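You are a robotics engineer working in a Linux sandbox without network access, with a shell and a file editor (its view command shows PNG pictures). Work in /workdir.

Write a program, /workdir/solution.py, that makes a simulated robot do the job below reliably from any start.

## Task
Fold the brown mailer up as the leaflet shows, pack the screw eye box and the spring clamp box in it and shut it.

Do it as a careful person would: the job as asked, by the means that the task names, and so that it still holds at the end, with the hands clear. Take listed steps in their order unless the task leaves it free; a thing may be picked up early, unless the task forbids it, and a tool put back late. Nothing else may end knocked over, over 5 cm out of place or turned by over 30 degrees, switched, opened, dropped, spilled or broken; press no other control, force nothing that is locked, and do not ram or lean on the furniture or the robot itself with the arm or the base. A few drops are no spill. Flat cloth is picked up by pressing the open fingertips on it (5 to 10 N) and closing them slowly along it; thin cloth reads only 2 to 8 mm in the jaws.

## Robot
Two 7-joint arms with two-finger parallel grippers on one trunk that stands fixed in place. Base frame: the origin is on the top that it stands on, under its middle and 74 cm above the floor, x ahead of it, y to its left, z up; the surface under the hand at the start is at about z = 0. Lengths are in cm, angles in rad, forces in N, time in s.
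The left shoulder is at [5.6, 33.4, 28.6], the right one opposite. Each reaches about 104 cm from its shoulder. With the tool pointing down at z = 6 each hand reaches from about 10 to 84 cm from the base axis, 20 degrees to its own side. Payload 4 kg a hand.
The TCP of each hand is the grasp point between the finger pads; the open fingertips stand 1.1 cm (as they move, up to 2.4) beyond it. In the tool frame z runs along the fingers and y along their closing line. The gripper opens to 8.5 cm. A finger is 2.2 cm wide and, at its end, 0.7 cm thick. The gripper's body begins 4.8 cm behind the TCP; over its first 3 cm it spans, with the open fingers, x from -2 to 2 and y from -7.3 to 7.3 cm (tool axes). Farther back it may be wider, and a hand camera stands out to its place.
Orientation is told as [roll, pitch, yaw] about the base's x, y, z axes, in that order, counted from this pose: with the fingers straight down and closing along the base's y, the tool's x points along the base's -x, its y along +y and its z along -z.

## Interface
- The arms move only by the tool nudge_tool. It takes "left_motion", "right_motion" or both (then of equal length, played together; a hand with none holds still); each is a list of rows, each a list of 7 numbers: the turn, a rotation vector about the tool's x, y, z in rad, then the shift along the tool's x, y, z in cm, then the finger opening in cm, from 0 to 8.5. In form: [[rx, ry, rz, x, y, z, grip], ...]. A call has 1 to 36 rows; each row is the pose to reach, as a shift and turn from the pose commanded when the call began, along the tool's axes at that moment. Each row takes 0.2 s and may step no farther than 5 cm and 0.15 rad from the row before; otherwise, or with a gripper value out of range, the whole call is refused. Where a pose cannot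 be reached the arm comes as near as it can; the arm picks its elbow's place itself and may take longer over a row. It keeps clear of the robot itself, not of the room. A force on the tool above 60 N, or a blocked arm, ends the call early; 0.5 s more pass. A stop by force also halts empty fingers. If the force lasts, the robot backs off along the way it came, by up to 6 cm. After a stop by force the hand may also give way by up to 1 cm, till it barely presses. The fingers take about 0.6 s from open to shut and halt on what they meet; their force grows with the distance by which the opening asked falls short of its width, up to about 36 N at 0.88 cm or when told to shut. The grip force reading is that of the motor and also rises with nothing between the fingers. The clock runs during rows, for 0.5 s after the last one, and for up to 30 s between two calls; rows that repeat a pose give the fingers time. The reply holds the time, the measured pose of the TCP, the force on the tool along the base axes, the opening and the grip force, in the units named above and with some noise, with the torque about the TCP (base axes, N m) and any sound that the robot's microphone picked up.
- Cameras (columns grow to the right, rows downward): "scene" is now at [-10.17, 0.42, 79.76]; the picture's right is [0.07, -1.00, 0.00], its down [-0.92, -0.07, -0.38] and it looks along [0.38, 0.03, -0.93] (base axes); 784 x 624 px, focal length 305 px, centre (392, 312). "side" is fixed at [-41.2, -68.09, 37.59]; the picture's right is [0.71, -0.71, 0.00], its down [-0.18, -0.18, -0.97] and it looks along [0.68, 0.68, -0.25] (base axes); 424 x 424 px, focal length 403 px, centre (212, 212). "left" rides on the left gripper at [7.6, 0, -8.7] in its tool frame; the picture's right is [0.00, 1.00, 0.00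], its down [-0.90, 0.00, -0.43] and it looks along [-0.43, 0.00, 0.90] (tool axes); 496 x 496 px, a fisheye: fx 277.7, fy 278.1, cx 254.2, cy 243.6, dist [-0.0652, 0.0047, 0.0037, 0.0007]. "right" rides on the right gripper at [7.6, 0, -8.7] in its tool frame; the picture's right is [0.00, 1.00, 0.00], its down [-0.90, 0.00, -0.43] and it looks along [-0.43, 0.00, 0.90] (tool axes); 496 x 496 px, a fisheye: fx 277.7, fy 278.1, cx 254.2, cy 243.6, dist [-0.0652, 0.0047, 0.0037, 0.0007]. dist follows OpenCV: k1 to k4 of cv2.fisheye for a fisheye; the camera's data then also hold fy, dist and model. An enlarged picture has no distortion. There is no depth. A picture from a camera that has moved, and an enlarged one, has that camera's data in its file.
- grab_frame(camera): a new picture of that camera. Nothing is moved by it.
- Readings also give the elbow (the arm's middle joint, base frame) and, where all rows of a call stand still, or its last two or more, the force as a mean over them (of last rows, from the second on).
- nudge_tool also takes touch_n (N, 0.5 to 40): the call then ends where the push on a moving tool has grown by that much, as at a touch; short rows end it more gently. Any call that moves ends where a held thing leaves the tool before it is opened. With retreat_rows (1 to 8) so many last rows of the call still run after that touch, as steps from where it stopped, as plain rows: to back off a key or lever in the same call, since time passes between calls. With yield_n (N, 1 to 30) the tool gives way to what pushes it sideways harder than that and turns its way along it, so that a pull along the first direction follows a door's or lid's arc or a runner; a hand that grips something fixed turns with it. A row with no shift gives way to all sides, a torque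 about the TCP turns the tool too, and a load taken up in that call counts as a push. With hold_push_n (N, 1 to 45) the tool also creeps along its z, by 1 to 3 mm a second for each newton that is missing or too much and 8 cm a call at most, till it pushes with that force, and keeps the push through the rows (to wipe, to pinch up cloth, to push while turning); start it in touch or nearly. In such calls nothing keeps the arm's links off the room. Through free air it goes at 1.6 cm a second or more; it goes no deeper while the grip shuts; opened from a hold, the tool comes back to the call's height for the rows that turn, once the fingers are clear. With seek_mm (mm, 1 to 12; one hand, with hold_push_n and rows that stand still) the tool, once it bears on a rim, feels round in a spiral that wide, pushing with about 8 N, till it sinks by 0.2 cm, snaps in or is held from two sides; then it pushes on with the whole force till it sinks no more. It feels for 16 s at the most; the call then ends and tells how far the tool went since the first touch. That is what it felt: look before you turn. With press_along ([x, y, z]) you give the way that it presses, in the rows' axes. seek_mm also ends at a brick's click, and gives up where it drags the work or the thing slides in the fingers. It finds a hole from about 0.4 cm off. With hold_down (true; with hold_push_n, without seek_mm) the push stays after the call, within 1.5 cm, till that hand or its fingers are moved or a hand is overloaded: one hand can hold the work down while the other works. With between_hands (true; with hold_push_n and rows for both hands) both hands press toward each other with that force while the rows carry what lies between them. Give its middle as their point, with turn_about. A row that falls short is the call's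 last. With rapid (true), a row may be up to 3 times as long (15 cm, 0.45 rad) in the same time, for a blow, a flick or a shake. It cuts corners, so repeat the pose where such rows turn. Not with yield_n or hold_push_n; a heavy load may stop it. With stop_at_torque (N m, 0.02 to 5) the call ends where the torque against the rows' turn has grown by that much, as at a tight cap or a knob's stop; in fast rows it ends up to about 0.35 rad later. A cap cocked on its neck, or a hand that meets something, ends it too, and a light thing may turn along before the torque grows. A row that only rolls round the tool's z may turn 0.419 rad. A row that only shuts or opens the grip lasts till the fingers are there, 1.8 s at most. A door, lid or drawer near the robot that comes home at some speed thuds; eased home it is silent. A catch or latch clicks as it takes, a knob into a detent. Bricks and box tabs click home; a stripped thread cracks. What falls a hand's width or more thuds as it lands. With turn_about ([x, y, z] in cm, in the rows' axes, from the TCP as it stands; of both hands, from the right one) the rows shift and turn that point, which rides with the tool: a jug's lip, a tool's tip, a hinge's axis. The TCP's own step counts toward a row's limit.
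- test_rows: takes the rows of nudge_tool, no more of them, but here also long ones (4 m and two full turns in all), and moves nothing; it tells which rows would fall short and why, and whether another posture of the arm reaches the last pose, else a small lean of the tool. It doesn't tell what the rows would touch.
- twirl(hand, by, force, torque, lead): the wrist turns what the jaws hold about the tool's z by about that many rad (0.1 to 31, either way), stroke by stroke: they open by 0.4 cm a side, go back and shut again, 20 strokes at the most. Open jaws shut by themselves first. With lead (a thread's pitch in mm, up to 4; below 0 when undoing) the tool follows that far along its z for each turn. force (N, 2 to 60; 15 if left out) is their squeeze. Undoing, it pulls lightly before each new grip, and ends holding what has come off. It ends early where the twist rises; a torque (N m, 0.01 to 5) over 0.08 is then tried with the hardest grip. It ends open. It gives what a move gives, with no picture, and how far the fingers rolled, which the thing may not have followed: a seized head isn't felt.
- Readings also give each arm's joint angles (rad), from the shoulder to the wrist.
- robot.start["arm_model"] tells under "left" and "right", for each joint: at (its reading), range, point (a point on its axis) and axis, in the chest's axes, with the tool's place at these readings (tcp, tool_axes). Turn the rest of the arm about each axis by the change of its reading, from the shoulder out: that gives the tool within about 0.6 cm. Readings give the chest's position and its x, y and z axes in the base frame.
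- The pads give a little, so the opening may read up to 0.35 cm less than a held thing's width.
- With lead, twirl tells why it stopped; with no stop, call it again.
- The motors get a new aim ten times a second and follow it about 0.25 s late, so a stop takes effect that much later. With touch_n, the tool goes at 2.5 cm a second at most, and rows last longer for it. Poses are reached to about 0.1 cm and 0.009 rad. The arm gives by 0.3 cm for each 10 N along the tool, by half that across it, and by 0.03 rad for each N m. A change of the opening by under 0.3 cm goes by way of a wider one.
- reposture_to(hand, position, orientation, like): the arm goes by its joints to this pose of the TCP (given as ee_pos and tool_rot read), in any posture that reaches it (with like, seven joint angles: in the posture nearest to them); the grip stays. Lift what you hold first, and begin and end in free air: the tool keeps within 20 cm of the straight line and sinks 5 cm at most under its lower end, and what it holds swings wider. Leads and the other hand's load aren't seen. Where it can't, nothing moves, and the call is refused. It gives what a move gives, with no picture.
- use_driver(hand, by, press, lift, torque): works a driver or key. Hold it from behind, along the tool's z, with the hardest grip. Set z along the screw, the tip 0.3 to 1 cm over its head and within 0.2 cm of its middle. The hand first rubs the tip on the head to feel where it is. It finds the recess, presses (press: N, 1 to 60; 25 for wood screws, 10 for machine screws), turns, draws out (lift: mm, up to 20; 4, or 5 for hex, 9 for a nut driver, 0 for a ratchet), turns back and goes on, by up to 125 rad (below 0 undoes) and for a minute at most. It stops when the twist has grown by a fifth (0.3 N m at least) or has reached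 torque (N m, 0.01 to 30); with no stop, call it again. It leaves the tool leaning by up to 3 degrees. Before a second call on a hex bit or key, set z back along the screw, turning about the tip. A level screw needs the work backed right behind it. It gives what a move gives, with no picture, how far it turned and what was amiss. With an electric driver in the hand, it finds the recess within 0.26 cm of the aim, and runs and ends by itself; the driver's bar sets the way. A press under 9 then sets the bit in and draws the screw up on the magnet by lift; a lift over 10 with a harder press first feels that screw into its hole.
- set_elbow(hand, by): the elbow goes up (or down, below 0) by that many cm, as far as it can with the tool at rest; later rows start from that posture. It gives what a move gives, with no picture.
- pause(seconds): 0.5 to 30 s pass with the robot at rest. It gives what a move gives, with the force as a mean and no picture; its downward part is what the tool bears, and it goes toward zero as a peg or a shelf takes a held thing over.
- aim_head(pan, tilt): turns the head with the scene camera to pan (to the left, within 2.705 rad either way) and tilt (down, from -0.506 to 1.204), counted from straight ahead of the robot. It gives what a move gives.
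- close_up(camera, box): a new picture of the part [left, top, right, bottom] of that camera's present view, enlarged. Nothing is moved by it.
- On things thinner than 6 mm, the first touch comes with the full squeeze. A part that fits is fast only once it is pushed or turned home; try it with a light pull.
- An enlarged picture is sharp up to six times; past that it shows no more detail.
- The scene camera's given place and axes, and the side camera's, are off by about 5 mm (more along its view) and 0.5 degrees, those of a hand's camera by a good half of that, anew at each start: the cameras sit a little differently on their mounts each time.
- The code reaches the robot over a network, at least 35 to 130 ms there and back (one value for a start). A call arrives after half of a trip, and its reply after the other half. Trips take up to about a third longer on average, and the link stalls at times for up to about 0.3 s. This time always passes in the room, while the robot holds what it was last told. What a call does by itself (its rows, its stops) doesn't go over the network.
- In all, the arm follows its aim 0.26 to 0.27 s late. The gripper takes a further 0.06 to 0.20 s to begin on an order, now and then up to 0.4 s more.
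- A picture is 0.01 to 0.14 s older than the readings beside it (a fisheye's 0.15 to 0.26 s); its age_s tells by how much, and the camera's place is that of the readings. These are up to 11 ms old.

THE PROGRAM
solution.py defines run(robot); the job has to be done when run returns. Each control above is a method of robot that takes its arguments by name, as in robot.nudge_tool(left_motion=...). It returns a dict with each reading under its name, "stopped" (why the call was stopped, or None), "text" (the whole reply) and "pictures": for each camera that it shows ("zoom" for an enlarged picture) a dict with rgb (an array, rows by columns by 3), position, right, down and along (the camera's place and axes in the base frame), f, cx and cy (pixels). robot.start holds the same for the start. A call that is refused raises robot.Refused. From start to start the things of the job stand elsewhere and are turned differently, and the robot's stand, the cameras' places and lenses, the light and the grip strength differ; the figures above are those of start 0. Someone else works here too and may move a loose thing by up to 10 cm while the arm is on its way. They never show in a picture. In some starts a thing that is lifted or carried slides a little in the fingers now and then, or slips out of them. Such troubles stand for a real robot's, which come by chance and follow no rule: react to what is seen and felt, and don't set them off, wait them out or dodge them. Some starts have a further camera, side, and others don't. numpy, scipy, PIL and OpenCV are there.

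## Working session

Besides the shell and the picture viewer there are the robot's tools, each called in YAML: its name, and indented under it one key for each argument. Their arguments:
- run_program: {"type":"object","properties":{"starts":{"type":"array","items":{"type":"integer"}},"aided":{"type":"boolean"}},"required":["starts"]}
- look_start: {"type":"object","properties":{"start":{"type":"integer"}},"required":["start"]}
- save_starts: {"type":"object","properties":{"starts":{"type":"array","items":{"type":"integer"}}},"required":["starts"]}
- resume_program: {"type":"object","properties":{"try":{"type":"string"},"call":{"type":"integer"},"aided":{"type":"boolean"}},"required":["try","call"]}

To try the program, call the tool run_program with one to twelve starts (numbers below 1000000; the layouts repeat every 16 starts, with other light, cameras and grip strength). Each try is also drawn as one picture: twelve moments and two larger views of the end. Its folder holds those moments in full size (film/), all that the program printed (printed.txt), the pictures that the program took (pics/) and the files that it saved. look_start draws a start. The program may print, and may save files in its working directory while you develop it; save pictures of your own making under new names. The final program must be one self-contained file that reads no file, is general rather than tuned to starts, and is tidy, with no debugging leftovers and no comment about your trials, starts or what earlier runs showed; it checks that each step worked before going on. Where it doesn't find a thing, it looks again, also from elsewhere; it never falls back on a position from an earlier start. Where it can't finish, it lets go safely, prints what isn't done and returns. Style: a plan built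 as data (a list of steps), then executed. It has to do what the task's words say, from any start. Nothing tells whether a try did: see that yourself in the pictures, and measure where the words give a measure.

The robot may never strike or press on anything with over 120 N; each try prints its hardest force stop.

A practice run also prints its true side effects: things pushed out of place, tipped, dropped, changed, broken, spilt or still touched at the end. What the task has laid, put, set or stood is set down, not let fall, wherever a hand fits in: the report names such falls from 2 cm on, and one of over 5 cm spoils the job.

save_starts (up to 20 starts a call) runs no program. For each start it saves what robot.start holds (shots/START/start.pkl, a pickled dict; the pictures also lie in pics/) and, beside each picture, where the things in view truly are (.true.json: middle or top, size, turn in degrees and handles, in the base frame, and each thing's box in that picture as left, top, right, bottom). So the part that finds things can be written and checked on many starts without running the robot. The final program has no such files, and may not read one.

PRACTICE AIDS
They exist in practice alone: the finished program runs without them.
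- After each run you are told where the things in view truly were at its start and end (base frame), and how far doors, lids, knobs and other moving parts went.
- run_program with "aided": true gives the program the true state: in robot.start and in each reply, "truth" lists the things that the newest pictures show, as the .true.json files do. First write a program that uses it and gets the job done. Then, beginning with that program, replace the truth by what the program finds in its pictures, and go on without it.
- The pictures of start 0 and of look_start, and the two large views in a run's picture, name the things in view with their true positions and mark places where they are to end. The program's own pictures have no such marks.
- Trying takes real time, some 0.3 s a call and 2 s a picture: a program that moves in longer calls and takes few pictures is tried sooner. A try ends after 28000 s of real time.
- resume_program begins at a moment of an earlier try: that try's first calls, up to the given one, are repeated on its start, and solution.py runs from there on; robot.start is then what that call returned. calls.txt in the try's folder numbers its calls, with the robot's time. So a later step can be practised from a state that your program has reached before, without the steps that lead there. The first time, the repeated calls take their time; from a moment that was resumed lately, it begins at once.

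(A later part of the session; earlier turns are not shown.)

run_program:
  starts: [600000,600001,600002,600003,600004,600012,600013,600015]
  aided: true

```text
start 600000: the program ran to its end; ended at 859 s after 517 calls; force stops 0; side effects: none; picture: runs/097_start600000/film.png
truly, at the start (base frame, cm): brown mailer middle [13.2, 4.9, 0.2], turned -89.0 degrees; screw eye box middle [29.3, 31.7, 1.0], turned 101.0 degrees; brown mailer inside top [13.6, 4.9, 0.3], turned -89.0 degrees; spring clamp box middle [29.6, -36.1, 0.9], turned -131.0 degrees; leaflet middle [51.7, 7.4, 13.3], turned -88.0 degrees; brown mailer right lid wing middle [29.6, -5.1, 0.2], turned to 0.0 degrees (shut 90.0, open 0.0); brown mailer left lid wing middle [29.3, 15.3, 0.2], turned to 0.0 degrees (shut 90.0, open 0.0); brown mailer tuck flap middle [36.9, 5.2, 0.2], turned to -0.0 degrees (shut 90.0, open 0.0); brown mailer lid middle [29.3, 5.1, 0.2], turned to -0.0 degrees (shut 90.0, open 0.0); brown mailer right back ear middle [21.4, -6.3, 0.2], turned to 0.0 degrees (shut 90.0, open 0.0); brown mailer left back ear middle [21.0, 16.4, 0.2], turned to 0.0 degrees (shut 90.0, open 0.0); brown mailer back wall middle [21.3, 5.0, 0.2], turned to -0.0 degrees (shut 90.0, open 0.0); brown mailer right inner wall middle [13.5, -13.3, 0.2], turned to 0.0 degrees (shut 90.0, open 0.0); brown mailer right wall top middle [13.4, -10.3, 0.2], turned to 0.0 degrees (shut 90.0, open 0.0); brown mailer right outer wall middle [13.4, -7.2, 0.2], turned to -0.0 degrees (shut 90.0, open 0.0); brown mailer left inner wall middle [12.9, 23.1, 0.2], turned to 0.0 degrees (shut 90.0, open 0.0)
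truly, at the end (base frame, cm): brown mailer middle [23.0, -1.3, 0.2], turned 84.0 degrees; screw eye box middle [22.2, -4.4, 1.3], turned 173.0 degrees; brown mailer inside top [22.6, -1.2, 0.3], turned 84.0 degrees; spring clamp box middle [22.9, 2.0, 1.2], turned 173.0 degrees; brown mailer right wall top middle [24.0, 7.7, 5.7], turned to 81.5 degrees (shut 90.0, open 0.0); brown mailer left wall top middle [22.1, -10.2, 5.7], turned to 81.4 degrees (shut 90.0, open 0.0); brown mailer right lid wing middle [23.9, 6.9, 3.4], turned to 88.8 degrees (shut 90.0, open 0.0); brown mailer right inner wall middle [23.9, 7.3, 3.1], turned to 97.6 degrees (shut 90.0, open 0.0); brown mailer right outer wall middle [24.0, 8.0, 2.9], turned to 89.5 degrees (shut 90.0, open 0.0); brown mailer right back ear middle [21.0, 8.0, 2.7], turned to 89.5 degrees (shut 90.0, open 0.0); brown mailer right front ear middle [27.1, 7.4, 2.9], turned to 89.5 degrees (shut 90.0, open 0.0); brown mailer lid middle [23.0, -1.3, 5.4], turned to 91.1 degrees (shut 90.0, open 0.0); brown mailer left front ear middle [25.2, -10.6, 2.9], turned to 89.5 degrees (shut 90.0, open 0.0); brown mailer left lid wing middle [22.1, -9.5, 3.4], turned to 88.8 degrees (shut 90.0, open 0.0); brown mailer left outer wall middle [22.0, -10.6, 2.9], turned to 89.5 degrees (shut 90.0, open 0.0); brown mailer left inner wall middle [22.1, -9.9, 3.1], turned to 97.8 degrees (shut 90.0, open 0.0)
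truly, parts that move: brown mailer right lid wing turns from 90 (shut) to 0 (open) degrees: 0 at the start, -0.9 to 89.9 on the way, 88.8 at the end; brown mailer left lid wing turns from 90 (shut) to 0 (open) degrees: 0 at the start, -0.6 to 89.5 on the way, 88.8 at the end; brown mailer tuck flap turns from 90 (shut) to 0 (open) degrees: -0 at the start, -0 to 111.8 on the way, 88.4 at the end; brown mailer lid turns from 90 (shut) to 0 (open) degrees: -0 at the start, -2.5 to 91.2 on the way, 91.1 at the end; brown mailer right back ear turns from 90 (shut) to 0 (open) degrees: 0 at the start, -66.4 to 153.8 on the way, 89.5 at the end; brown mailer left back ear turns from 90 (shut) to 0 (open) degrees: 0 at the start, -66.4 to 155.4 on the way, 89.5 at the end; brown mailer back wall turns from 90 (shut) to 0 (open) degrees: -0 at the start, -0 to 158.8 on the way, 91.4 at the end; brown mailer right inner wall turns from 90 (shut) to 0 (open) degrees: 0 at the start, 0 to 108.9 on the way, 97.6 at the end
The mailer is packed and shut.

start 600001: the program ran to its end; ended at 598 s after 366 calls; force stops 0; side effects: none; picture: runs/097_start600001/film.png
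truly, at the start (base frame, cm): brown mailer middle [22.4, -18.3, 0.2], turned 121.0 degrees; screw eye box middle [19.0, -56.7, 1.0], turned 118.0 degrees; brown mailer inside top [22.1, -18.5, 0.3], turned 121.0 degrees; spring clamp box middle [17.7, 12.7, 0.9], turned -158.0 degrees; brown mailer front wall middle [29.4, -14.1, 0.2], turned to 0.0 degrees (shut 90.0, open 0.0); brown mailer left front ear middle [35.2, -23.8, 0.2], turned to -0.0 degrees (shut 90.0, open 0.0)
truly, at the end (base frame, cm): brown mailer middle [27.6, -6.1, 0.2], turned 75.0 degrees; screw eye box middle [26.4, -9.6, 1.3], turned 162.0 degrees; brown mailer inside top [27.3, -6.0, 0.3], turned 75.0 degrees; spring clamp box middle [27.9, -3.2, 1.2], turned 163.0 degrees; brown mailer right wall top middle [29.9, 2.6, 5.7], turned to 82.9 degrees (shut 90.0, open 0.0); brown mailer left wall top middle [25.4, -14.8, 5.7], turned to 80.7 degrees (shut 90.0, open 0.0); brown mailer right back ear middle [27.0, 3.4, 2.7], turned to 89.5 degrees (shut 90.0, open 0.0); brown mailer left front ear middle [28.4, -15.6, 2.8], turned to 89.5 degrees (shut 90.0, open 0.0); brown mailer right lid wing middle [29.7, 1.9, 3.4], turned to 88.8 degrees (shut 90.0, open 0.0); brown mailer right outer wall middle [30.0, 2.9, 2.9], turned to 89.5 degrees (shut 90.0, open 0.0); brown mailer right inner wall middle [29.8, 2.2, 3.0], turned to 96.3 degrees (shut 90.0, open 0.0); brown mailer left lid wing middle [25.5, -14.1, 3.4], turned to 88.8 degrees (shut 90.0, open 0.0); brown mailer lid middle [27.6, -6.1, 5.4], turned to 91.1 degrees (shut 90.0, open 0.0); brown mailer left inner wall middle [25.5, -14.5, 3.1], turned to 98.4 degrees (shut 90.0, open 0.0); brown mailer left outer wall middle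 [25.3, -15.2, 2.9], turned to 89.6 degrees (shut 90.0, open 0.0); brown mailer front wall middle [32.9, -7.5, 2.9], turned to 88.6 degrees (shut 90.0, open 0.0)
truly, parts that move: brown mailer front wall turns from 90 (shut) to 0 (open) degrees: 0 at the start, 0 to 151.1 on the way, 88.6 at the end; brown mailer left front ear turns from 90 (shut) to 0 (open) degrees: -0 at the start, -34.8 to 157.2 on the way, 89.5 at the end; brown mailer left inner wall turns from 90 (shut) to 0 (open) degrees: 0 at the start, 0 to 108.6 on the way, 98.4 at the end; brown mailer left lid wing turns from 90 (shut) to 0 (open) degrees: 0 at the start, 0 to 90.2 on the way, 88.8 at the end; brown mailer left back ear turns from 90 (shut) to 0 (open) degrees: 0 at the start, -64.4 to 161.6 on the way, 89.5 at the end; brown mailer left wall top turns from 90 (shut) to 0 (open) degrees: 0 at the start, -0.1 to 89.9 on the way, 80.7 at the end; brown mailer left outer wall turns from 90 (shut) to 0 (open) degrees: -0 at the start, -0 to 90.4 on the way, 89.6 at the end; brown mailer back wall turns from 90 (shut) to 0 (open) degrees: -0 at the start, -0 to 158.3 on the way, 91.4 at the end
The mailer is packed and shut.

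start 600002: the program ran to its end; ended at 658 s after 385 calls; force stops 0; side effects: none; picture: runs/097_start600002/film.png
truly, at the start (base frame, cm): brown mailer middle [24.8, -12.2, 0.2], turned 114.0 degrees; screw eye box middle [19.1, -37.0, 1.0], turned 74.0 degrees; brown mailer inside top [24.4, -12.4, 0.3], turned 114.0 degrees; spring clamp box middle [21.8, 23.3, 0.9], turned 58.0 degrees; brown mailer left inner wall middle [32.2, -28.8, 0.2], turned to 0.0 degrees (shut 90.0, open 0.0); brown mailer left wall top middle [31.0, -26.1, 0.2], turned to 0.0 degrees (shut 90.0, open 0.0); brown mailer left outer wall middle [29.7, -23.2, 0.2], turned to -0.0 degrees (shut 90.0, open 0.0); brown mailer left front ear middle [36.7, -19.3, 0.2], turned to -0.0 degrees (shut 90.0, open 0.0); brown mailer left back ear middle [22.1, -25.8, 0.2], turned to 0.0 degrees (shut 90.0, open 0.0); brown mailer front wall middle [32.2, -8.9, 0.2], turned to 0.0 degrees (shut 90.0, open 0.0); brown mailer left lid wing middle [14.1, -28.2, 0.2], turned to 0.0 degrees (shut 90.0, open 0.0); brown mailer right front ear middle [27.4, 1.4, 0.2], turned to -0.0 degrees (shut 90.0, open 0.0); brown mailer back wall middle [17.3, -15.6, 0.2], turned to -0.0 degrees (shut 90.0, open 0.0)
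truly, at the end (base frame, cm): brown mailer middle [28.4, -6.5, 0.2], turned 78.0 degrees; screw eye box middle [27.3, -9.6, 1.3], turned -14.0 degrees; brown mailer inside top [28.0, -6.4, 0.3], turned 78.0 degrees; spring clamp box middle [28.4, -3.3, 1.2], turned -13.0 degrees; brown mailer left wall top middle [26.6, -15.3, 5.7], turned to 83.0 degrees (shut 90.0, open 0.0); brown mailer right wall top middle [30.2, 2.3, 5.7], turned to 83.5 degrees (shut 90.0, open 0.0); brown mailer left front ear middle [29.6, -16.0, 2.8], turned to 89.5 degrees (shut 90.0, open 0.0); brown mailer left lid wing middle [26.7, -14.6, 3.4], turned to 88.8 degrees (shut 90.0, open 0.0); brown mailer left outer wall middle [26.5, -15.7, 2.9], turned to 89.5 degrees (shut 90.0, open 0.0); brown mailer left inner wall middle [26.7, -15.0, 3.0], turned to 96.2 degrees (shut 90.0, open 0.0); brown mailer right back ear middle [27.3, 2.9, 2.7], turned to 89.5 degrees (shut 90.0, open 0.0); brown mailer right lid wing middle [30.0, 1.6, 3.4], turned to 88.8 degrees (shut 90.0, open 0.0); brown mailer right outer wall middle [30.3, 2.7, 2.9], turned to 89.5 degrees (shut 90.0, open 0.0); brown mailer right inner wall middle [30.2, 2.0, 3.0], turned to 95.7 degrees (shut 90.0, open 0.0); brown mailer left back ear middle [23.7, -14.7, 2.7], turned to 89.5 degrees (shut 90.0, open 0.0); brown mailer lid middle [28.4, -6.5, 5.4], turned to 91.1 degrees (shut 90.0, open 0.0)
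truly, parts that move: brown mailer left inner wall turns from 90 (shut) to 0 (open) degrees: 0 at the start, 0 to 100.1 on the way, 96.2 at the end; brown mailer left wall top turns from 90 (shut) to 0 (open) degrees: 0 at the start, 0 to 90.7 on the way, 83 at the end; brown mailer left outer wall turns from 90 (shut) to 0 (open) degrees: -0 at the start, -0 to 90.4 on the way, 89.5 at the end; brown mailer left front ear turns from 90 (shut) to 0 (open) degrees: -0 at the start, -29.4 to 155.2 on the way, 89.5 at the end; brown mailer left back ear turns from 90 (shut) to 0 (open) degrees: 0 at the start, -64.1 to 156.4 on the way, 89.5 at the end; brown mailer front wall turns from 90 (shut) to 0 (open) degrees: 0 at the start, 0 to 149.5 on the way, 88.7 at the end; brown mailer left lid wing turns from 90 (shut) to 0 (open) degrees: 0 at the start, -0.1 to 90 on the way, 88.8 at the end; brown mailer right front ear turns from 90 (shut) to 0 (open) degrees: -0 at the start, -29.4 to 159.2 on the way, 89.5 at the end
The mailer is packed and shut.

start 600003: the program ran to its end; ended at 662 s after 408 calls; force stops 0; side effects: none; picture: runs/097_start600003/film.png
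truly, at the start (base frame, cm): brown mailer middle [27.8, 42.7, 0.2], turned -123.0 degrees; screw eye box middle [60.3, 56.1, 1.0], turned 28.0 degrees; brown mailer inside top [28.2, 42.5, 0.3], turned -123.0 degrees; spring clamp box middle [12.6, 10.2, 0.9], turned 116.0 degrees; brown mailer left inner wall middle [37.9, 57.9, 0.2], turned to 0.0 degrees (shut 90.0, open 0.0); brown mailer left wall top middle [36.2, 55.4, 0.2], turned to 0.0 degrees (shut 90.0, open 0.0); brown mailer left outer wall middle [34.5, 52.8, 0.2], turned to -0.0 degrees (shut 90.0, open 0.0); brown mailer right lid wing middle [35.7, 25.3, 0.2], turned to 0.0 degrees (shut 90.0, open 0.0); brown mailer left back ear middle [40.8, 47.8, 0.2], turned to 0.0 degrees (shut 90.0, open 0.0); brown mailer left front ear middle [27.4, 56.6, 0.2], turned to -0.0 degrees (shut 90.0, open 0.0); leaflet middle [63.2, 21.3, 13.3], turned -126.0 degrees; brown mailer right back ear middle [28.2, 28.8, 0.2], turned to 0.0 degrees (shut 90.0, open 0.0); brown mailer left lid wing middle [47.0, 42.3, 0.2], turned to 0.0 degrees (shut 90.0, open 0.0); brown mailer tuck flap middle [47.6, 29.6, 0.2], turned to -0.0 degrees (shut 90.0, open 0.0); brown mailer lid middle [41.3, 33.8, 0.2], turned to -0.0 degrees (shut 90.0, open 0.0); brown mailer back wall middle [34.6, 38.2, 0.2], turned to -0.0 degrees (shut 90.0, open 0.0)
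truly, at the end (base frame, cm): brown mailer middle [29.0, 26.3, 0.2], turned 92.0 degrees; screw eye box middle [28.8, 22.3, 1.3], turned 0.0 degrees; brown mailer inside top [28.6, 26.2, 0.3], turned 92.0 degrees; spring clamp box middle [28.1, 29.0, 1.2], turned 2.0 degrees; brown mailer left wall top middle [29.3, 17.2, 5.7], turned to 83.5 degrees (shut 90.0, open 0.0); brown mailer left lid wing middle [29.3, 18.0, 3.4], turned to 88.8 degrees (shut 90.0, open 0.0); brown mailer left inner wall middle [29.3, 17.6, 3.0], turned to 95.7 degrees (shut 90.0, open 0.0); brown mailer left outer wall middle [29.3, 16.9, 2.9], turned to 89.5 degrees (shut 90.0, open 0.0); brown mailer left front ear middle [32.5, 17.4, 2.8], turned to 89.5 degrees (shut 90.0, open 0.0); brown mailer left back ear middle [26.4, 17.1, 2.7], turned to 89.5 degrees (shut 90.0, open 0.0); brown mailer lid middle [29.0, 26.3, 5.4], turned to 91.1 degrees (shut 90.0, open 0.0); brown mailer right wall top middle [28.6, 35.3, 5.7], turned to 83.4 degrees (shut 90.0, open 0.0); brown mailer right front ear middle [31.8, 35.4, 2.8], turned to 89.5 degrees (shut 90.0, open 0.0); brown mailer back wall middle [23.7, 26.1, 2.9], turned to 91.4 degrees (shut 90.0, open 0.0); brown mailer right lid wing middle [28.6, 34.5, 3.4], turned to 88.8 degrees (shut 90.0, open 0.0); brown mailer right outer wall middle [28.6, 35.6, 2.9], turned to 89.5 degrees (shut 90.0, open 0.0)
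truly, parts that move: brown mailer left inner wall turns from 90 (shut) to 0 (open) degrees: 0 at the start, 0 to 99.1 on the way, 95.7 at the end; brown mailer left wall top turns from 90 (shut) to 0 (open) degrees: 0 at the start, -0.2 to 90.1 on the way, 83.5 at the end; brown mailer left outer wall turns from 90 (shut) to 0 (open) degrees: -0 at the start, -0.2 to 90.4 on the way, 89.5 at the end; brown mailer right lid wing turns from 90 (shut) to 0 (open) degrees: 0 at the start, 0 to 90.7 on the way, 88.8 at the end; brown mailer left back ear turns from 90 (shut) to 0 (open) degrees: 0 at the start, -68.8 to 156.5 on the way, 89.5 at the end; brown mailer left front ear turns from 90 (shut) to 0 (open) degrees: -0 at the start, -31.5 to 158.6 on the way, 89.5 at the end; brown mailer right back ear turns from 90 (shut) to 0 (open) degrees: 0 at the start, -68.8 to 158.1 on the way, 89.5 at the end; brown mailer left lid wing turns from 90 (shut) to 0 (open) degrees: 0 at the start, -0.2 to 89.5 on the way, 88.8 at the end
The mailer is packed and shut.

start 600004: the program ran to its end; ended at 841 s after 501 calls; force stops 0; side effects: none; picture: runs/097_start600004/film.png
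truly, at the start (base frame, cm): brown mailer middle [10.4, 14.2, 0.2], turned -93.0 degrees; screw eye box middle [21.9, 37.4, 1.0], turned -122.0 degrees; brown mailer inside top [10.8, 14.2, 0.3], turned -93.0 degrees; spring clamp box middle [24.9, -23.0, 0.9], turned -160.0 degrees; leaflet middle [45.1, -1.4, 13.3], turned -100.0 degrees; brown mailer tuck flap middle [34.1, 12.9, 0.2], turned to -0.0 degrees (shut 90.0, open 0.0); brown mailer right lid wing middle [26.0, 3.1, 0.2], turned to 0.0 degrees (shut 90.0, open 0.0); brown mailer lid middle [26.5, 13.3, 0.2], turned to -0.0 degrees (shut 90.0, open 0.0); brown mailer left lid wing middle [27.2, 23.5, 0.2], turned to 0.0 degrees (shut 90.0, open 0.0); brown mailer back wall middle [18.5, 13.7, 0.2], turned to -0.0 degrees (shut 90.0, open 0.0); brown mailer right back ear middle [17.8, 2.4, 0.2], turned to 0.0 degrees (shut 90.0, open 0.0); brown mailer left back ear middle [19.0, 25.1, 0.2], turned to 0.0 degrees (shut 90.0, open 0.0); brown mailer right outer wall middle [9.7, 2.1, 0.2], turned to -0.0 degrees (shut 90.0, open 0.0); brown mailer right wall top middle [9.5, -1.0, 0.2], turned to 0.0 degrees (shut 90.0, open 0.0)
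truly, at the end (base frame, cm): brown mailer middle [19.9, 2.1, 0.2], turned 92.0 degrees; screw eye box middle [19.4, -1.2, 1.3], turned -179.0 degrees; brown mailer inside top [19.5, 2.0, 0.3], turned 92.0 degrees; spring clamp box middle [18.8, 5.2, 1.2], turned 2.0 degrees; brown mailer left wall top middle [20.2, -7.0, 5.7], turned to 82.4 degrees (shut 90.0, open 0.0); brown mailer left lid wing middle [20.1, -6.2, 3.4], turned to 88.8 degrees (shut 90.0, open 0.0); brown mailer left inner wall middle [20.2, -6.6, 3.0], turned to 96.8 degrees (shut 90.0, open 0.0); brown mailer left outer wall middle [20.2, -7.3, 2.9], turned to 89.5 degrees (shut 90.0, open 0.0); brown mailer lid middle [19.8, 2.1, 5.4], turned to 91.1 degrees (shut 90.0, open 0.0); brown mailer left front ear middle [23.3, -6.8, 2.8], turned to 89.5 degrees (shut 90.0, open 0.0); brown mailer left back ear middle [17.2, -7.1, 2.7], turned to 89.5 degrees (shut 90.0, open 0.0); brown mailer right wall top middle [19.5, 11.1, 5.7], turned to 81.0 degrees (shut 90.0, open 0.0); brown mailer back wall middle [14.5, 1.9, 2.9], turned to 91.4 degrees (shut 90.0, open 0.0); brown mailer front wall middle [25.3, 2.3, 2.9], turned to 88.4 degrees (shut 90.0, open 0.0); brown mailer tuck flap middle [25.0, 2.3, 2.8], turned to 88.4 degrees (shut 90.0, open 0.0); brown mailer right lid wing middle [19.5, 10.3, 3.4], turned to 88.8 degrees (shut 90.0, open 0.0)
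truly, parts that move: brown mailer tuck flap turns from 90 (shut) to 0 (open) degrees: -0 at the start, -0.9 to 109.2 on the way, 88.4 at the end; brown mailer right lid wing turns from 90 (shut) to 0 (open) degrees: 0 at the start, -0.2 to 90.4 on the way, 88.8 at the end; brown mailer lid turns from 90 (shut) to 0 (open) degrees: -0 at the start, -4.1 to 91.1 on the way, 91.1 at the end; brown mailer left lid wing turns from 90 (shut) to 0 (open) degrees: 0 at the start, 0 to 89.8 on the way, 88.8 at the end; brown mailer back wall turns from 90 (shut) to 0 (open) degrees: -0 at the start, -0 to 160.4 on the way, 91.4 at the end; brown mailer right back ear turns from 90 (shut) to 0 (open) degrees: 0 at the start, -71.5 to 158 on the way, 89.5 at the end; brown mailer left back ear turns from 90 (shut) to 0 (open) degrees: 0 at the start, -71.5 to 158.9 on the way, 89.5 at the end; brown mailer right outer wall turns from 90 (shut) to 0 (open) degrees: -0 at the start, -0 to 90.4 on the way, 89.5 at the end
The mailer is packed and shut.

start 600012: the program ran to its end; ended at 694 s after 413 calls; force stops 0; side effects: none; picture: runs/097_start600012/film.png
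truly, at the start (base frame, cm): brown mailer middle [21.4, 1.7, 0.2], turned 92.0 degrees; screw eye box middle [17.0, 37.5, 1.0], turned 147.0 degrees; brown mailer inside top [21.0, 1.7, 0.3], turned 92.0 degrees; spring clamp box middle [28.3, -35.4, 0.9], turned 3.0 degrees; leaflet middle [49.4, 1.3, 13.3], turned -96.0 degrees; brown mailer right front ear middle [28.9, 13.4, 0.2], turned to -0.0 degrees (shut 90.0, open 0.0); brown mailer left front ear middle [29.9, -9.3, 0.2], turned to -0.0 degrees (shut 90.0, open 0.0); brown mailer front wall middle [29.5, 2.1, 0.2], turned to 0.0 degrees (shut 90.0, open 0.0); brown mailer right wall top middle [20.8, 16.9, 0.2], turned to 0.0 degrees (shut 90.0, open 0.0); brown mailer right outer wall middle [20.9, 13.8, 0.2], turned to -0.0 degrees (shut 90.0, open 0.0); brown mailer right inner wall middle [20.6, 19.9, 0.2], turned to 0.0 degrees (shut 90.0, open 0.0); brown mailer left inner wall middle [22.2, -16.5, 0.2], turned to 0.0 degrees (shut 90.0, open 0.0); brown mailer left wall top middle [22.0, -13.4, 0.2], turned to 0.0 degrees (shut 90.0, open 0.0); brown mailer left outer wall middle [21.9, -10.4, 0.2], turned to -0.0 degrees (shut 90.0, open 0.0); brown mailer right back ear middle [12.9, 12.7, 0.2], turned to 0.0 degrees (shut 90.0, open 0.0); brown mailer left back ear middle [13.9, -10.0, 0.2], turned to 0.0 degrees (shut 90.0, open 0.0)
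truly, at the end (base frame, cm): brown mailer middle [21.3, 3.6, 0.2], turned 98.0 degrees; screw eye box middle [21.4, 0.2, 1.3], turned -177.0 degrees; brown mailer inside top [20.9, 3.6, 0.3], turned 98.0 degrees; spring clamp box middle [20.3, 6.5, 1.2], turned 8.0 degrees; brown mailer left wall top middle [22.5, -5.3, 5.7], turned to 83.2 degrees (shut 90.0, open 0.0); brown mailer left lid wing middle [22.4, -4.5, 3.4], turned to 88.8 degrees (shut 90.0, open 0.0); brown mailer left inner wall middle [22.5, -4.9, 3.0], turned to 96.0 degrees (shut 90.0, open 0.0); brown mailer left outer wall middle [22.6, -5.6, 2.9], turned to 89.5 degrees (shut 90.0, open 0.0); brown mailer left back ear middle [19.6, -5.7, 2.7], turned to 89.5 degrees (shut 90.0, open 0.0); brown mailer left front ear middle [25.6, -4.8, 2.8], turned to 89.5 degrees (shut 90.0, open 0.0); brown mailer lid middle [21.3, 3.6, 5.4], turned to 91.1 degrees (shut 90.0, open 0.0); brown mailer back wall middle [16.0, 2.9, 2.9], turned to 91.4 degrees (shut 90.0, open 0.0); brown mailer front wall middle [26.7, 4.4, 2.9], turned to 88.8 degrees (shut 90.0, open 0.0); brown mailer tuck flap middle [26.4, 4.4, 2.8], turned to 88.4 degrees (shut 90.0, open 0.0); brown mailer right wall top middle [20.0, 12.6, 5.7], turned to 83.1 degrees (shut 90.0, open 0.0); brown mailer right front ear middle [23.1, 13.0, 2.8], turned to 89.5 degrees (shut 90.0, open 0.0)
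truly, parts that move: brown mailer right front ear turns from 90 (shut) to 0 (open) degrees: -0 at the start, -32 to 163.5 on the way, 89.5 at the end; brown mailer left front ear turns from 90 (shut) to 0 (open) degrees: -0 at the start, -32 to 161.1 on the way, 89.5 at the end; brown mailer front wall turns from 90 (shut) to 0 (open) degrees: 0 at the start, 0 to 150.2 on the way, 88.8 at the end; brown mailer right wall top turns from 90 (shut) to 0 (open) degrees: 0 at the start, -0.3 to 85.7 on the way, 83.1 at the end; brown mailer right outer wall turns from 90 (shut) to 0 (open) degrees: -0 at the start, -0 to 90.4 on the way, 89.5 at the end; brown mailer right inner wall turns from 90 (shut) to 0 (open) degrees: 0 at the start, 0 to 109.5 on the way, 96.1 at the end; brown mailer left inner wall turns from 90 (shut) to 0 (open) degrees: 0 at the start, 0 to 107.5 on the way, 96 at the end; brown mailer left wall top turns from 90 (shut) to 0 (open) degrees: 0 at the start, 0 to 94.3 on the way, 83.2 at the end
The mailer is packed and shut.

start 600013: the program ran to its end; ended at 636 s after 385 calls; force stops 0; side effects: none; picture: runs/097_start600013/film.png
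truly, at the start (base frame, cm): brown mailer middle [22.2, -9.1, 0.2], turned 70.0 degrees; screw eye box middle [22.8, -44.3, 1.0], turned -162.0 degrees; brown mailer inside top [21.8, -9.0, 0.3], turned 70.0 degrees; spring clamp box middle [9.5, 19.3, 0.9], turned 79.0 degrees; brown mailer right front ear middle [33.7, -1.3, 0.2], turned to -0.0 degrees (shut 90.0, open 0.0); brown mailer front wall middle [29.8, -11.9, 0.2], turned to 0.0 degrees (shut 90.0, open 0.0); brown mailer right outer wall middle [26.4, 2.2, 0.2], turned to -0.0 degrees (shut 90.0, open 0.0); brown mailer right wall top middle [27.5, 5.1, 0.2], turned to 0.0 degrees (shut 90.0, open 0.0); brown mailer right inner wall middle [28.5, 8.0, 0.2], turned to 0.0 degrees (shut 90.0, open 0.0); brown mailer right back ear middle [18.6, 4.3, 0.2], turned to 0.0 degrees (shut 90.0, open 0.0); brown mailer left front ear middle [25.7, -22.5, 0.2], turned to -0.0 degrees (shut 90.0, open 0.0); brown mailer back wall middle [14.5, -6.3, 0.2], turned to -0.0 degrees (shut 90.0, open 0.0); brown mailer left outer wall middle [18.0, -20.4, 0.2], turned to -0.0 degrees (shut 90.0, open 0.0); brown mailer left wall top middle [16.9, -23.3, 0.2], turned to 0.0 degrees (shut 90.0, open 0.0); brown mailer right lid wing middle [10.5, 6.1, 0.2], turned to 0.0 degrees (shut 90.0, open 0.0); brown mailer left back ear middle [10.7, -16.9, 0.2], turned to 0.0 degrees (shut 90.0, open 0.0)
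truly, at the end (base frame, cm): brown mailer middle [25.9, -3.2, 0.2], turned 85.0 degrees; screw eye box middle [25.1, -7.1, 1.3], turned 172.0 degrees; brown mailer inside top [25.5, -3.2, 0.3], turned 85.0 degrees; spring clamp box middle [25.6, -0.2, 1.2], turned -7.0 degrees; brown mailer right wall top middle [26.8, 5.8, 5.7], turned to 82.5 degrees (shut 90.0, open 0.0); brown mailer left wall top middle [25.0, -12.2, 5.7], turned to 81.9 degrees (shut 90.0, open 0.0); brown mailer right lid wing middle [26.7, 5.0, 3.4], turned to 88.8 degrees (shut 90.0, open 0.0); brown mailer right outer wall middle [26.8, 6.1, 2.9], turned to 89.5 degrees (shut 90.0, open 0.0); brown mailer right inner wall middle [26.7, 5.4, 3.0], turned to 96.7 degrees (shut 90.0, open 0.0); brown mailer right back ear middle [23.8, 6.0, 2.7], turned to 89.5 degrees (shut 90.0, open 0.0); brown mailer right front ear middle [29.9, 5.5, 2.8], turned to 89.5 degrees (shut 90.0, open 0.0); brown mailer left front ear middle [28.2, -12.5, 2.8], turned to 89.5 degrees (shut 90.0, open 0.0); brown mailer lid middle [25.9, -3.2, 5.4], turned to 91.1 degrees (shut 90.0, open 0.0); brown mailer left lid wing middle [25.1, -11.4, 3.4], turned to 88.8 degrees (shut 90.0, open 0.0); brown mailer left inner wall middle [25.1, -11.8, 3.0], turned to 97.2 degrees (shut 90.0, open 0.0); brown mailer left outer wall middle [25.0, -12.5, 2.9], turned to 89.5 degrees (shut 90.0, open 0.0)
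truly, parts that move: brown mailer right front ear turns from 90 (shut) to 0 (open) degrees: -0 at the start, -35.4 to 158.6 on the way, 89.5 at the end; brown mailer front wall turns from 90 (shut) to 0 (open) degrees: 0 at the start, 0 to 151.3 on the way, 88.1 at the end; brown mailer right outer wall turns from 90 (shut) to 0 (open) degrees: -0 at the start, -0.3 to 90.4 on the way, 89.5 at the end; brown mailer right wall top turns from 90 (shut) to 0 (open) degrees: 0 at the start, -0.3 to 91.8 on the way, 82.5 at the end; brown mailer right inner wall turns from 90 (shut) to 0 (open) degrees: 0 at the start, 0 to 105.7 on the way, 96.7 at the end; brown mailer right back ear turns from 90 (shut) to 0 (open) degrees: 0 at the start, -67.4 to 159.6 on the way, 89.5 at the end; brown mailer left front ear turns from 90 (shut) to 0 (open) degrees: -0 at the start, -35.4 to 156.1 on the way, 89.5 at the end; brown mailer back wall turns from 90 (shut) to 0 (open) degrees: -0 at the start, -0 to 159.2 on the way, 91.4 at the end
The mailer is packed and shut.

start 600015: the program ran to its end; ended at 775 s after 449 calls; force stops 0; side effects: none; picture: runs/097_start600015/film.png
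truly, at the start (base frame, cm): brown mailer middle [19.5, 4.0, 0.2], turned 46.0 degrees; screw eye box middle [19.4, 37.4, 1.0], turned 152.0 degrees; brown mailer inside top [19.2, 4.3, 0.3], turned 46.0 degrees; spring clamp box middle [18.6, -34.1, 0.9], turned 35.0 degrees; leaflet middle [45.3, -4.7, 13.3], turned -95.0 degrees; brown mailer right inner wall middle [32.3, 17.0, 0.2], turned to 0.0 degrees (shut 90.0, open 0.0); brown mailer right wall top middle [30.2, 14.9, 0.2], turned to 0.0 degrees (shut 90.0, open 0.0); brown mailer right outer wall middle [28.0, 12.7, 0.2], turned to -0.0 degrees (shut 90.0, open 0.0); brown mailer right back ear middle [21.7, 17.7, 0.2], turned to 0.0 degrees (shut 90.0, open 0.0); brown mailer right front ear middle [33.2, 6.5, 0.2], turned to -0.0 degrees (shut 90.0, open 0.0); brown mailer front wall middle [25.3, -1.7, 0.2], turned to 0.0 degrees (shut 90.0, open 0.0); brown mailer right lid wing middle [15.1, 22.7, 0.2], turned to 0.0 degrees (shut 90.0, open 0.0); brown mailer left front ear middle [17.3, -9.7, 0.2], turned to -0.0 degrees (shut 90.0, open 0.0); brown mailer back wall middle [13.7, 9.7, 0.2], turned to -0.0 degrees (shut 90.0, open 0.0)
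truly, at the end (base frame, cm): brown mailer middle [21.1, 2.1, 0.2], turned 90.0 degrees; screw eye box middle [20.7, -1.2, 1.3], turned 180.0 degrees; brown mailer inside top [20.7, 2.1, 0.3], turned 90.0 degrees; spring clamp box middle [20.6, 5.3, 1.2], turned -1.0 degrees; brown mailer left wall top middle [21.1, -6.9, 5.7], turned to 82.2 degrees (shut 90.0, open 0.0); brown mailer left lid wing middle [21.0, -6.1, 3.4], turned to 88.8 degrees (shut 90.0, open 0.0); brown mailer left inner wall middle [21.1, -6.5, 3.0], turned to 97.0 degrees (shut 90.0, open 0.0); brown mailer left outer wall middle [21.1, -7.2, 2.9], turned to 89.5 degrees (shut 90.0, open 0.0); brown mailer left front ear middle [24.2, -6.9, 2.9], turned to 89.5 degrees (shut 90.0, open 0.0); brown mailer left back ear middle [18.1, -6.9, 2.7], turned to 89.5 degrees (shut 90.0, open 0.0); brown mailer lid middle [21.0, 2.1, 5.4], turned to 91.1 degrees (shut 90.0, open 0.0); brown mailer right wall top middle [21.0, 11.1, 5.7], turned to 82.0 degrees (shut 90.0, open 0.0); brown mailer right front ear middle [24.2, 11.1, 2.9], turned to 89.5 degrees (shut 90.0, open 0.0); brown mailer back wall middle [15.7, 2.1, 2.9], turned to 91.4 degrees (shut 90.0, open 0.0); brown mailer front wall middle [26.6, 2.1, 2.9], turned to 87.7 degrees (shut 90.0, open 0.0); brown mailer tuck flap middle [26.2, 2.1, 2.8], turned to 88.4 degrees (shut 90.0, open 0.0)
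truly, parts that move: brown mailer right inner wall turns from 90 (shut) to 0 (open) degrees: 0 at the start, 0 to 107.3 on the way, 97.2 at the end; brown mailer right wall top turns from 90 (shut) to 0 (open) degrees: 0 at the start, 0 to 92.8 on the way, 82 at the end; brown mailer right outer wall turns from 90 (shut) to 0 (open) degrees: -0 at the start, -0 to 90.5 on the way, 89.5 at the end; brown mailer right back ear turns from 90 (shut) to 0 (open) degrees: 0 at the start, -69.4 to 160.1 on the way, 89.5 at the end; brown mailer right front ear turns from 90 (shut) to 0 (open) degrees: -0 at the start, -32 to 153.6 on the way, 89.5 at the end; brown mailer front wall turns from 90 (shut) to 0 (open) degrees: 0 at the start, 0 to 150.2 on the way, 87.7 at the end; brown mailer right lid wing turns from 90 (shut) to 0 (open) degrees: 0 at the start, -0.5 to 89.4 on the way, 88.8 at the end; brown mailer left front ear turns from 90 (shut) to 0 (open) degrees: -0 at the start, -32 to 157.6 on the way, 89.5 at the end
The mailer is packed and shut.
```

```bash
cd /workdir; ./sm 097 60 | grep -v "^END\|^=="; for f in runs/097*/log.txt; do grep -h -B1 -A3 "meet_flap" $f | grep -v "meet_flap" | cut -d' ' -f3- | cut -c1-90; done
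```

```text
   unseen 0 spring clamp box (np.int64(36), 36, 0)
   unseen 3 spring clamp box (np.int64(36), 36, 0)
   unseen 11 spring clamp box (np.int64(36), 36, 0)
   unseen 18 screw eye box (np.int64(15), 17, 0)
   unseen 21 screw eye box (np.int64(15), 17, 0)
   unseen 27 screw eye box (np.int64(15), 17, 0)
move  R[-2.8 -5.7  6.8] F[-1 -3  0] g0.0  L=46 TF=104 
press  R[-2.7 -5.7  5.6] F[-1 -1 17] g0.0   
move  L[ 3.5  2.1 10.6] F[-1  0  1] g0.0   
move  L[3.5 0.2 7.5] F[1 4 8] g0.0  L=73 TF=110 
move  R[-2.6 -5.8  6.7] F[ 0 -5  1] g0.0  L=44 TF=99 
press  R[-2.4 -5.7  5.6] F[ 0 -1 18] g0.0  TF=103 
move  L[ 3.6  2.2 10.7] F[0 1 1] g0.0   
move  L[3.6 0.2 7.6] F[2 2 7] g0.0  L=72 TF=111 
move  R[-2.5 -5.8  6.8] F[ 0 -3  0] g0.0  L=46 TF=101 
press  R[-2.5 -5.7  5.6] F[-2 -1 16] g0.0  TF=105 
move  L[ 3.4  2.2 10.7] F[ 0 -1  0] g0.0   
move  L[3.5 0.2 7.5] F[0 3 7] g0.0  L=73 TF=110 
move  L[ 2.7 -6.   6.8] F[ 0 -3  1] g0.0  L=44 TF=99 
press  L[ 2.6 -5.9  5.6] F[-1 -1 18] g0.0   
move  R[-3.3  2.  10.5] F[0 0 0] g0.0   
move  R[-3.3  0.2  7.7] F[2 1 5] g0.0  L=71 TF=105 
move  L[ 2.7 -5.8  6.6] F[ 1 -3  0] g0.0  L=46 TF=102 
press  L[ 2.5 -5.9  5.6] F[ 2  2 19] g0.0   
move  R[-3.5  2.1 10.6] F[-1  0  0] g0.0   
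move  R[-3.5  0.1  7.5] F[0 3 7] g0.0  L=74 TF=108 
move  L[ 2.7 -5.6  6.6] F[ 2 -3  0] g0.0  L=47 TF=101 
press  L[ 2.6 -5.8  5.6] F[ 3 -2 16] g0.0  TF=106 
move  R[-3.4  2.1 10.7] F[ 0  1 -1] g0.0   
move  R[-3.4  0.2  7.6] F[-1  3  9] g0.0  L=72 TF=110 
move  R[-2.6 -5.8  6.6] F[-1 -3  1] g0.0  L=45 TF=100 
press  R[-2.5 -5.7  5.6] F[-1  1 16] g0.0  TF=104 
move  L[ 3.5  2.2 10.6] F[0 0 0] g0.0   
move  L[3.5 0.2 7.5] F[1 5 8] g0.0  L=73 TF=109 
move  L[ 2.6 -6.   6.9] F[-1 -2  0] g0.0  L=43 TF=99 
 ! 428 stopped in row 3 (left hand): the held thing left the tool; the commanded pose is n
 ! 430 stopped in row 1 (left hand): the held thing left the tool; the commanded pose is n
press  L[ 2.5 -5.9  5.6] F[ 2  0 16] g0.0   
```

```bash
cd /workdir && grep -a "TROUBLE" runs/06[4-9]*/log.txt runs/07*/log.txt runs/08*/log.txt runs/097*/log.txt | sed 's/runs\///; s/\/log.txt:TROUBLE//' | cut -c1-150; echo; grep -a "setback" runs/0[789]*_start5000*/printed.txt | grep -v 500020 | cut -c6-130; ls -d runs/06[4-9]* runs/07* runs/08* runs/097* | wc -l
```

```text
065_start0 269 roll in the right wall listen there was no click
065_start0 316 roll in the right wall look the mailer has moved
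065_start11 45 raise the front wall press an arm stopped short (stopped in row 5 (right hand): the force on the tool passed its limit at 60 N (the rea
065_start11 222 roll in the right wall listen there was no click
065_start12 217 roll in the right wall look the mailer has moved
065_start12 274 pack the screw eye box look the screw eye box has moved
065_start15 70 raise the back wall feel the mailer is not between the fingers
065_start15 82 raise the back wall feel the mailer is not between the fingers
065_start21 256 pack the screw eye box feel the screw eye box is not between the fingers
065_start21 363 tuck in the wings move an arm stopped short (stopped in row 9 (right hand): the arm was blocked; the commanded pose is now the measure
065_start3 222 roll in the right wall listen there was no click
065_start3 256 roll in the right wall listen there was no click
065_start4 223 raise the front wall press an arm stopped short (stopped in row 4 (right hand): the force on the tool passed its limit at 60 N (the rea
065_start4 245 raise the front wall press an arm stopped short (stopped in row 5 (right hand): the force on the tool passed its limit at 60 N (the rea
065_start8 59 raise the front wall press a hand found nothing to press on
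065_start8 222 roll in the right wall listen there was no click
066_start32 152 raise the front wall reach an arm stopped short (out of reach)
066_start34 371 fold the flap finish "fold the flap" did not take
066_start34 400 fold the flap finish "fold the flap" did not take
066_start34 430 fold the flap finish "fold the flap" did not take
066_start34 460 fold the flap finish "fold the flap" did not take
066_start34 489 fold the flap finish "fold the flap" did not take
066_start35 242 roll in the right wall move an arm stopped short (stopped in row 14 (left hand): the force on the tool passed its limit at 64 N (the r
066_start37 67 raise the back wall finish "raise the back wall" did not take
066_start37 308 pack the spring clamp box feel the spring clamp box is not between the fingers
066_start37 400 tuck in the wings park an arm's way is blocked
066_start37 401 tuck in the wings park an arm's way is blocked
066_start37 402 tuck in the wings park an arm's way is blocked
066_start39 44 raise the front wall press a hand found nothing to press on
066_start40 39 raise the front wall press a hand found nothing to press on
066_start43 88 raise the back wall finish "raise the back wall" did not take
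067_start53 261 roll in the left wall listen there was no click
067_start53 315 pack the screw eye box feel the screw eye box is not between the fingers
067_start57 313 pack the screw eye box feel the screw eye box is not between the fingers
067_start57 329 pack the screw eye box look the screw eye box has moved
067_start57 346 pack the screw eye box move an arm stopped short (out of reach)
067_start57 355 pack the screw eye box reach an arm stopped short (out of reach)
067_start57 367 pack the screw eye box move an arm stopped short (out of reach)
067_start57 376 pack the screw eye box reach an arm stopped short (out of reach)
067_start57 384 pack the screw eye box reach an arm stopped short (out of reach)
067_start58 373 fold the flap reach an arm's way is blocked
067_start58 403 fold the flap move an arm stopped short (stopped in row 3 (right hand): the arm was blocked (upper arm on something outside); the comm
067_start58 441 fold the flap move an arm stopped short (stopped in row 3 (right hand): the arm was blocked (upper arm on something outside); the comm
067_start60 318 pack the spring clamp box feel the spring clamp box is not between the fingers
067_start63 124 raise the back wall see_folded the back crease did not take
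069_start64 116 raise the front wall reach an arm stopped short (out of reach)
069_start67 365 pack the spring clamp box feel the spring clamp box is not between the fingers
069_start69 45 raise the front wall press an arm stopped short (stopped in row 3 (right hand): the arm was blocked; the commanded pose is now the meas
069_start69 405 tuck in the flap and shut the lid press a hand found nothing to press on
069_start69 428 tuck in the flap and shut the lid press a hand found nothing to press on
070_start86 268 pack the screw eye box look the screw eye box has moved
070_start88 191 roll in the right wall listen there was no click
070_start90 330 pack the spring clamp box feel the spring clamp box is not between the fingers
072_start96 174 crease both walls feel the mailer is not between the fingers
072_start96 245 crease both walls move an arm stopped short (stopped in row 3 (left hand): the force on the tool passed its limit at 60 N (the reading
072_start96 545 fold the flap feel the flap is not between the fingers
072_start96 572 fold the flap feel the flap is not between the fingers
072_start96 591 fold the flap feel the flap is not between the fingers
072_start96 610 fold the flap feel the flap is not between the fingers
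072_start96 629 fold the flap feel the flap is not between the fingers
072_start97 217 pack the screw eye box go_astride the fingers did not get round the screw eye box
072_start99 255 pack the screw eye box feel the screw eye box is not between the fingers
073_start102 68 raise the front wall press an arm stopped short (stopped in row 3 (left hand): the force on the tool passed its limit at 60 N (the rea
073_start104 249 pack the screw eye box feel the screw eye box is not between the fingers
073_start106 24 raise the front wall feel the screw eye box is not between the fingers
073_start111 143 raise the back wall see_folded the back crease did not take
081_start351 253 roll in the right wall move an arm stopped short (stopped in row 4 (right hand): the force on the tool passed its limit at 62 N (the 
081_start351 303 roll in the right wall move an arm stopped short (stopped in row 4 (right hand): the force on the tool passed its limit at 72 N (the 
081_start383 28 raise the front wall feel the screw eye box is not between the fingers
081_start383 53 raise the front wall feel the screw eye box is not between the fingers
081_start500012 101 raise the back wall see_folded the back crease did not take

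074_start500004/printed.txt:A setback: an arm stopped short (stopped (left hand): the held thing left the tool; the commanded
074_start500004/printed.txt:A setback: the screw eye box is not between the fingers.
074_start500009/printed.txt:A setback: the spring clamp box is not between the fingers.
075_start500012/printed.txt:A setback: the ear is not between the fingers.
075_start500012/printed.txt:A setback: an arm stopped short (stopped in row 4 (left hand): the force on the tool passed its l
075_start500013/printed.txt:A setback: the screw eye box has moved.
075_start500015/printed.txt:A setback: the arms cannot work on the mailer where it lies.
075_start500015/printed.txt:A setback: the arms cannot work on the mailer where it lies.
075_start500015/printed.txt:A setback: the arms cannot work on the mailer where it lies.
075_start500015/printed.txt:A setback: the arms cannot work on the mailer where it lies.
075_start500015/printed.txt:A setback: the arms cannot work on the mailer where it lies.
075_start500016/printed.txt:A setback: the spring clamp box has moved.
081_start500012/printed.txt:A setback: the back crease did not take.
122
```

```bash
cd /workdir && sed -n '1,/^class Gauge/p' src/b_vision.py; sed -n '/^class Room/,$p' src/b_vision.py; awk 'length>120{print FILENAME": "FNR}' src/*.py
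```

```text
# ---------------------------------------------------------------- seeing

CAMERAS = ("scene", "left", "right")


class Picture:
    def __init__(self, camera, data):
        self.camera, self.data = camera, data
        self.position = np.array(data["position"], float)
        self.axes = np.array([data["right"], data["down"], data["along"]], float)
        rgb = cv2.GaussianBlur(np.asarray(data["rgb"], np.float32), (0, 0), 1.0) + 6
        self.light = rgb.mean(2)
        self.tint = np.log(rgb[..., [0, 2]] / rgb[..., [1]])
        green = (self.tint.sum(2) < -0.2) & (self.tint[..., 0] < -0.05) & (self.light > 50)
        table_tint, table_light = (-0.2, -0.11), 70
        if green.sum() > 500:
            table_tint, table_light = np.median(self.tint[green], 0), np.median(self.light[green])
        red, blue = np.moveaxis(self.tint - table_tint, 2, 0)
        lit = self.light > 0.42 * table_light
        self.masks = {
            "table": (abs(red + blue) < 0.12) & (abs(red - blue) < 0.27) & (red < 0.16) & lit,
            MAILER: (red - blue > 0.3) & (red > 0.2) & (red < 0.7) & (red + blue < 0.36) & (self.light > 30),
            "screw eye box": (blue > 0.38) & (blue - red > 0.42) & (self.light > 25),
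            "spring clamp box": (red > 0.62) & (red + blue > 0.62) & (self.light > 25),
        }

    def project(self, points, error=np.zeros(6)):
        """Pixels of points, for a camera that sits off by this shift and turn along its own axes."""
        data = self.data
        seen = ((points - self.position) @ self.axes.T - error[:3]) @ turn(error[3:])
        flat = seen[..., :2] / np.maximum(seen[..., 2:], 1e-3)
        if data.get("model") == "fisheye":
            angle = np.arctan(norm(flat))
            flat = unit(flat) * (angle * np.polyval([*data["dist"][::-1], 1], angle ** 2))[..., None]
        return np.clip(flat * [data["f"], data.get("fy", data["f"])] + [data["cx"], data["cy"]], -9000, 9000)

    def on_plane(self, pixel, z):
        data = self.data
        flat = (pixel - vec(data["cx"], data["cy"])) / data["f"]
        if data.get("model") == "fisheye":
            angles = np.linspace(0, 1.5, 100)
            radii = angles * np.polyval([*data["dist"][::-1], 1], angles ** 2)
            flat = unit(flat) * np.tan(np.interp(norm(flat), radii, angles))
        ray = vec(*flat, 1) @ self.axes
        return self.position + ray * (z - self.position[2]) / min(ray[2], -1e-3)

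    def gain(self, name):
        """A gain where the thing's colour shows and a loss where the table does."""
        return self.masks[name] - 2.0 * self.masks["table"]

    def silhouette(self, outlines, pose, error, zoom=1):
        drawn = np.zeros(np.multiply(self.light.shape, zoom), np.uint8)
        for outline in outlines:
            cv2.fillPoly(drawn, [np.rint(self.project(to_world(pose, outline), error) * zoom).astype(np.int32)], 1)
        return drawn

    def scale(self, points):
        return self.data["f"] / norm(points - self.position)


def sample(image, pixels, order=0):
    return ndimage.map_coordinates(image.astype(np.float32), [pixels[..., 1], pixels[..., 0]], order=order)


def pose_grid(xs, ys, yaws):
    return np.stack(np.meshgrid(xs, ys, yaws, indexing="ij"), -1).reshape(-1, 3).astype(float)


def in_batches(function, items, size=1000):
    return np.concatenate([function(items[i:i + size]) for i in range(0, max(len(items), 1), size)])


class Gauge:
class Room:
    """The table, the walls by it and the leaflet stand, from the scene camera's picture."""
    LOW, SIZE = vec(-40, -100, 0), (150, 200, 85)
    TABLE_HEIGHT = 74
    STAND_WIDTH, STAND_DEPTH, STAND_HEIGHT, STAND_SLOPE = 42, 20, 27, 64
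    ELBOW_PLAY = 0.12  # The elbows stray, so a wall's margin grows with the height.

    def __init__(self, picture, robot_balls):
        self.eye = picture.position
        self.ground = ground = np.moveaxis(np.indices((*self.SIZE[:2], 1))[..., 0], 0, -1) + self.LOW
        pixels, rays = picture.project(ground), ground - picture.position
        light = sample(picture.light, pixels)
        self.green = ndimage.binary_opening(sample(picture.masks["table"], pixels) > 0, np.ones((3, 3)))
        self.seen = light > 0
        for middle, radius in robot_balls + [(p, r) for a, b, r in MOUNTS[:-1] for p in np.linspace(a, b, 14)]:
            sight = middle - picture.position
            self.seen &= norm(np.cross(unit(rays), sight)) > radius + 0.02 * norm(sight)
        labels, count = ndimage.label(ndimage.binary_dilation(self.green, iterations=8))
        self.green &= labels == 1 + np.argmax(ndimage.sum(self.green, labels, range(1, count + 1)))
        middle, size, angle = cv2.minAreaRect(ground[self.green, :2].astype(np.float32))
        normals = rz(angle + 90 * np.arange(4))[..., 0]
        self.sides = [(normal, normal @ vec(*middle, 0) + size[i % 2] / 2) for i, normal in enumerate(normals)]
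        self.walls = self.find_walls(light > 0.75 * np.median(light[self.green & self.seen]))
        self.stand = self.field = self.flat_field = None
        self.snags = []

    def find_walls(self, bright):
        """The table's sides beyond which something bright shows instead of the floor."""
        def strip(normal, offset):
            beyond = self.ground @ normal - offset
            return self.seen & (abs(beyond - 5) < 3) & (beyond > -self.inset(self.ground) - 0.01)

        floor = self.ground + (self.ground - self.eye) * self.TABLE_HEIGHT / self.eye[2]
        walls, floor_in_view = [], np.ones_like(bright)
        for normal, offset in sorted(self.sides, key=lambda side: -bright[strip(*side)].sum()):
            telling = strip(normal, offset) & floor_in_view
            if bright[telling].sum() > max(30, telling.sum() / 2):
                walls.append((normal, offset))
                floor_in_view &= floor @ normal < offset - 10
        return walls

    def inset(self, points):
        """How far points lie inside the table's edge."""
        return np.min([offset - points @ normal for normal, offset in self.sides], 0)

    def wall_gap(self, point):
        return min((offset - point @ normal for normal, offset in self.walls), default=99)

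    def find_stand(self, blank):
        """The leaflet is the large thing on the table that faces the blank. Gives the pose of its foot, or None."""
        other = (self.seen & ~self.green & (self.inset(self.ground) > 1)).astype(np.uint8)
        for outline in blank:
            cv2.fillPoly(other, [np.round(outline - self.LOW)[:, 1::-1].astype(np.int32)], 0)
        other &= ndimage.binary_dilation(ndimage.binary_opening(other, np.ones((8, 8))), iterations=3)
        if other.sum() < 150:
            return None
        sheet = rectangle(-self.STAND_WIDTH / 2, self.STAND_WIDTH / 2, 0, self.STAND_HEIGHT / sin(self.STAND_SLOPE))
        edge, _, within = face("table", level(sheet, 0) @ rx(-self.STAND_SLOPE))[2][:, ::3]
        contrast = ndimage.gaussian_filter(other - 1.0 * self.green, 0.7)

        def score(poses, depths):
            rays = to_world(poses, np.vstack([edge + depth * (within - edge) for depth in depths])) - self.eye
            return sample(contrast, (self.eye - rays * self.eye[2] / rays[..., 2:] - self.LOW)[..., 1::-1], 1)

        pose = self.ground[other > 0].mean(0)
        for reach, swing, depths in ((30, 180, vec(2, 6)), (6, 15, vec(1, 3)), (1.5, 4, vec(0.6))):
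            shifts = np.linspace(-reach, reach, 21)
            poses = pose + pose_grid(shifts, shifts, np.linspace(-swing, swing, 37))
            poses = poses[dot(rz(poses[:, 2])[..., 1], poses - blank[0].mean(0)) > 0]
            pose = poses[in_batches(lambda some: np.minimum(3 * score(some, depths), 1).sum(1)
                                    - score(some, -depths).sum(1), poses).argmax()]
        return pose

    def map_out(self, blank):
        self.stand = self.find_stand(blank)
        self.field = np.stack([np.min(self.mount_gaps(points) + self.furniture_gaps(points), 0).astype(np.float32)
                               for points in (self.ground + z * UP for z in range(self.SIZE[2]))], -1)
        self.flat_field = np.min(self.furniture_gaps(self.ground), 0)

    @staticmethod
    def mount_gaps(points):
        return [to_segment(points, a, b) - radius for a, b, radius in MOUNTS]

    def furniture_gaps(self, points):
        gaps = [np.full(points.shape[:-1], 50)]
        gaps += [offset - 1 - points @ (normal + self.ELBOW_PLAY * UP) for normal, offset in self.walls]
        if self.stand is not None:
            u, v, z = np.moveaxis(to_local(self.stand, points), -1, 0)
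            side = abs(u) - self.STAND_WIDTH / 2
            profile = np.max([z * cos(self.STAND_SLOPE) - v * sin(self.STAND_SLOPE), -v,
                              z - self.STAND_HEIGHT, v - self.STAND_DEPTH], 0)
            gaps.append(np.where((side > 0) & (profile > 0), np.hypot(side, profile), np.maximum(side, profile)) - 0.5)
        return gaps

    def gap(self, points, card=False):
        """The distance to the nearest obstacle. Card that lies flat slides under the robot's mounts."""
        i, j, k = np.moveaxis(np.clip(np.rint(points - self.LOW).astype(int), 0, np.subtract(self.SIZE, 1)), -1, 0)
        return np.where(k < 2, self.flat_field[i, j], self.field[i, j, k]) if card else self.field[i, j, k]
```

```bash
cd /workdir && ./mk final && cp -r src old/src_098 && md5sum solution.py && python3 -m pyflakes solution.py 2>&1 | head; grep -n -i "truth\|open(\|pickle\|debug\|start [0-9]" solution.py
```

```text
03:29:28
74b48bae5fca87206494d301de457209  solution.py
python3.13: No module named pyflakes
```

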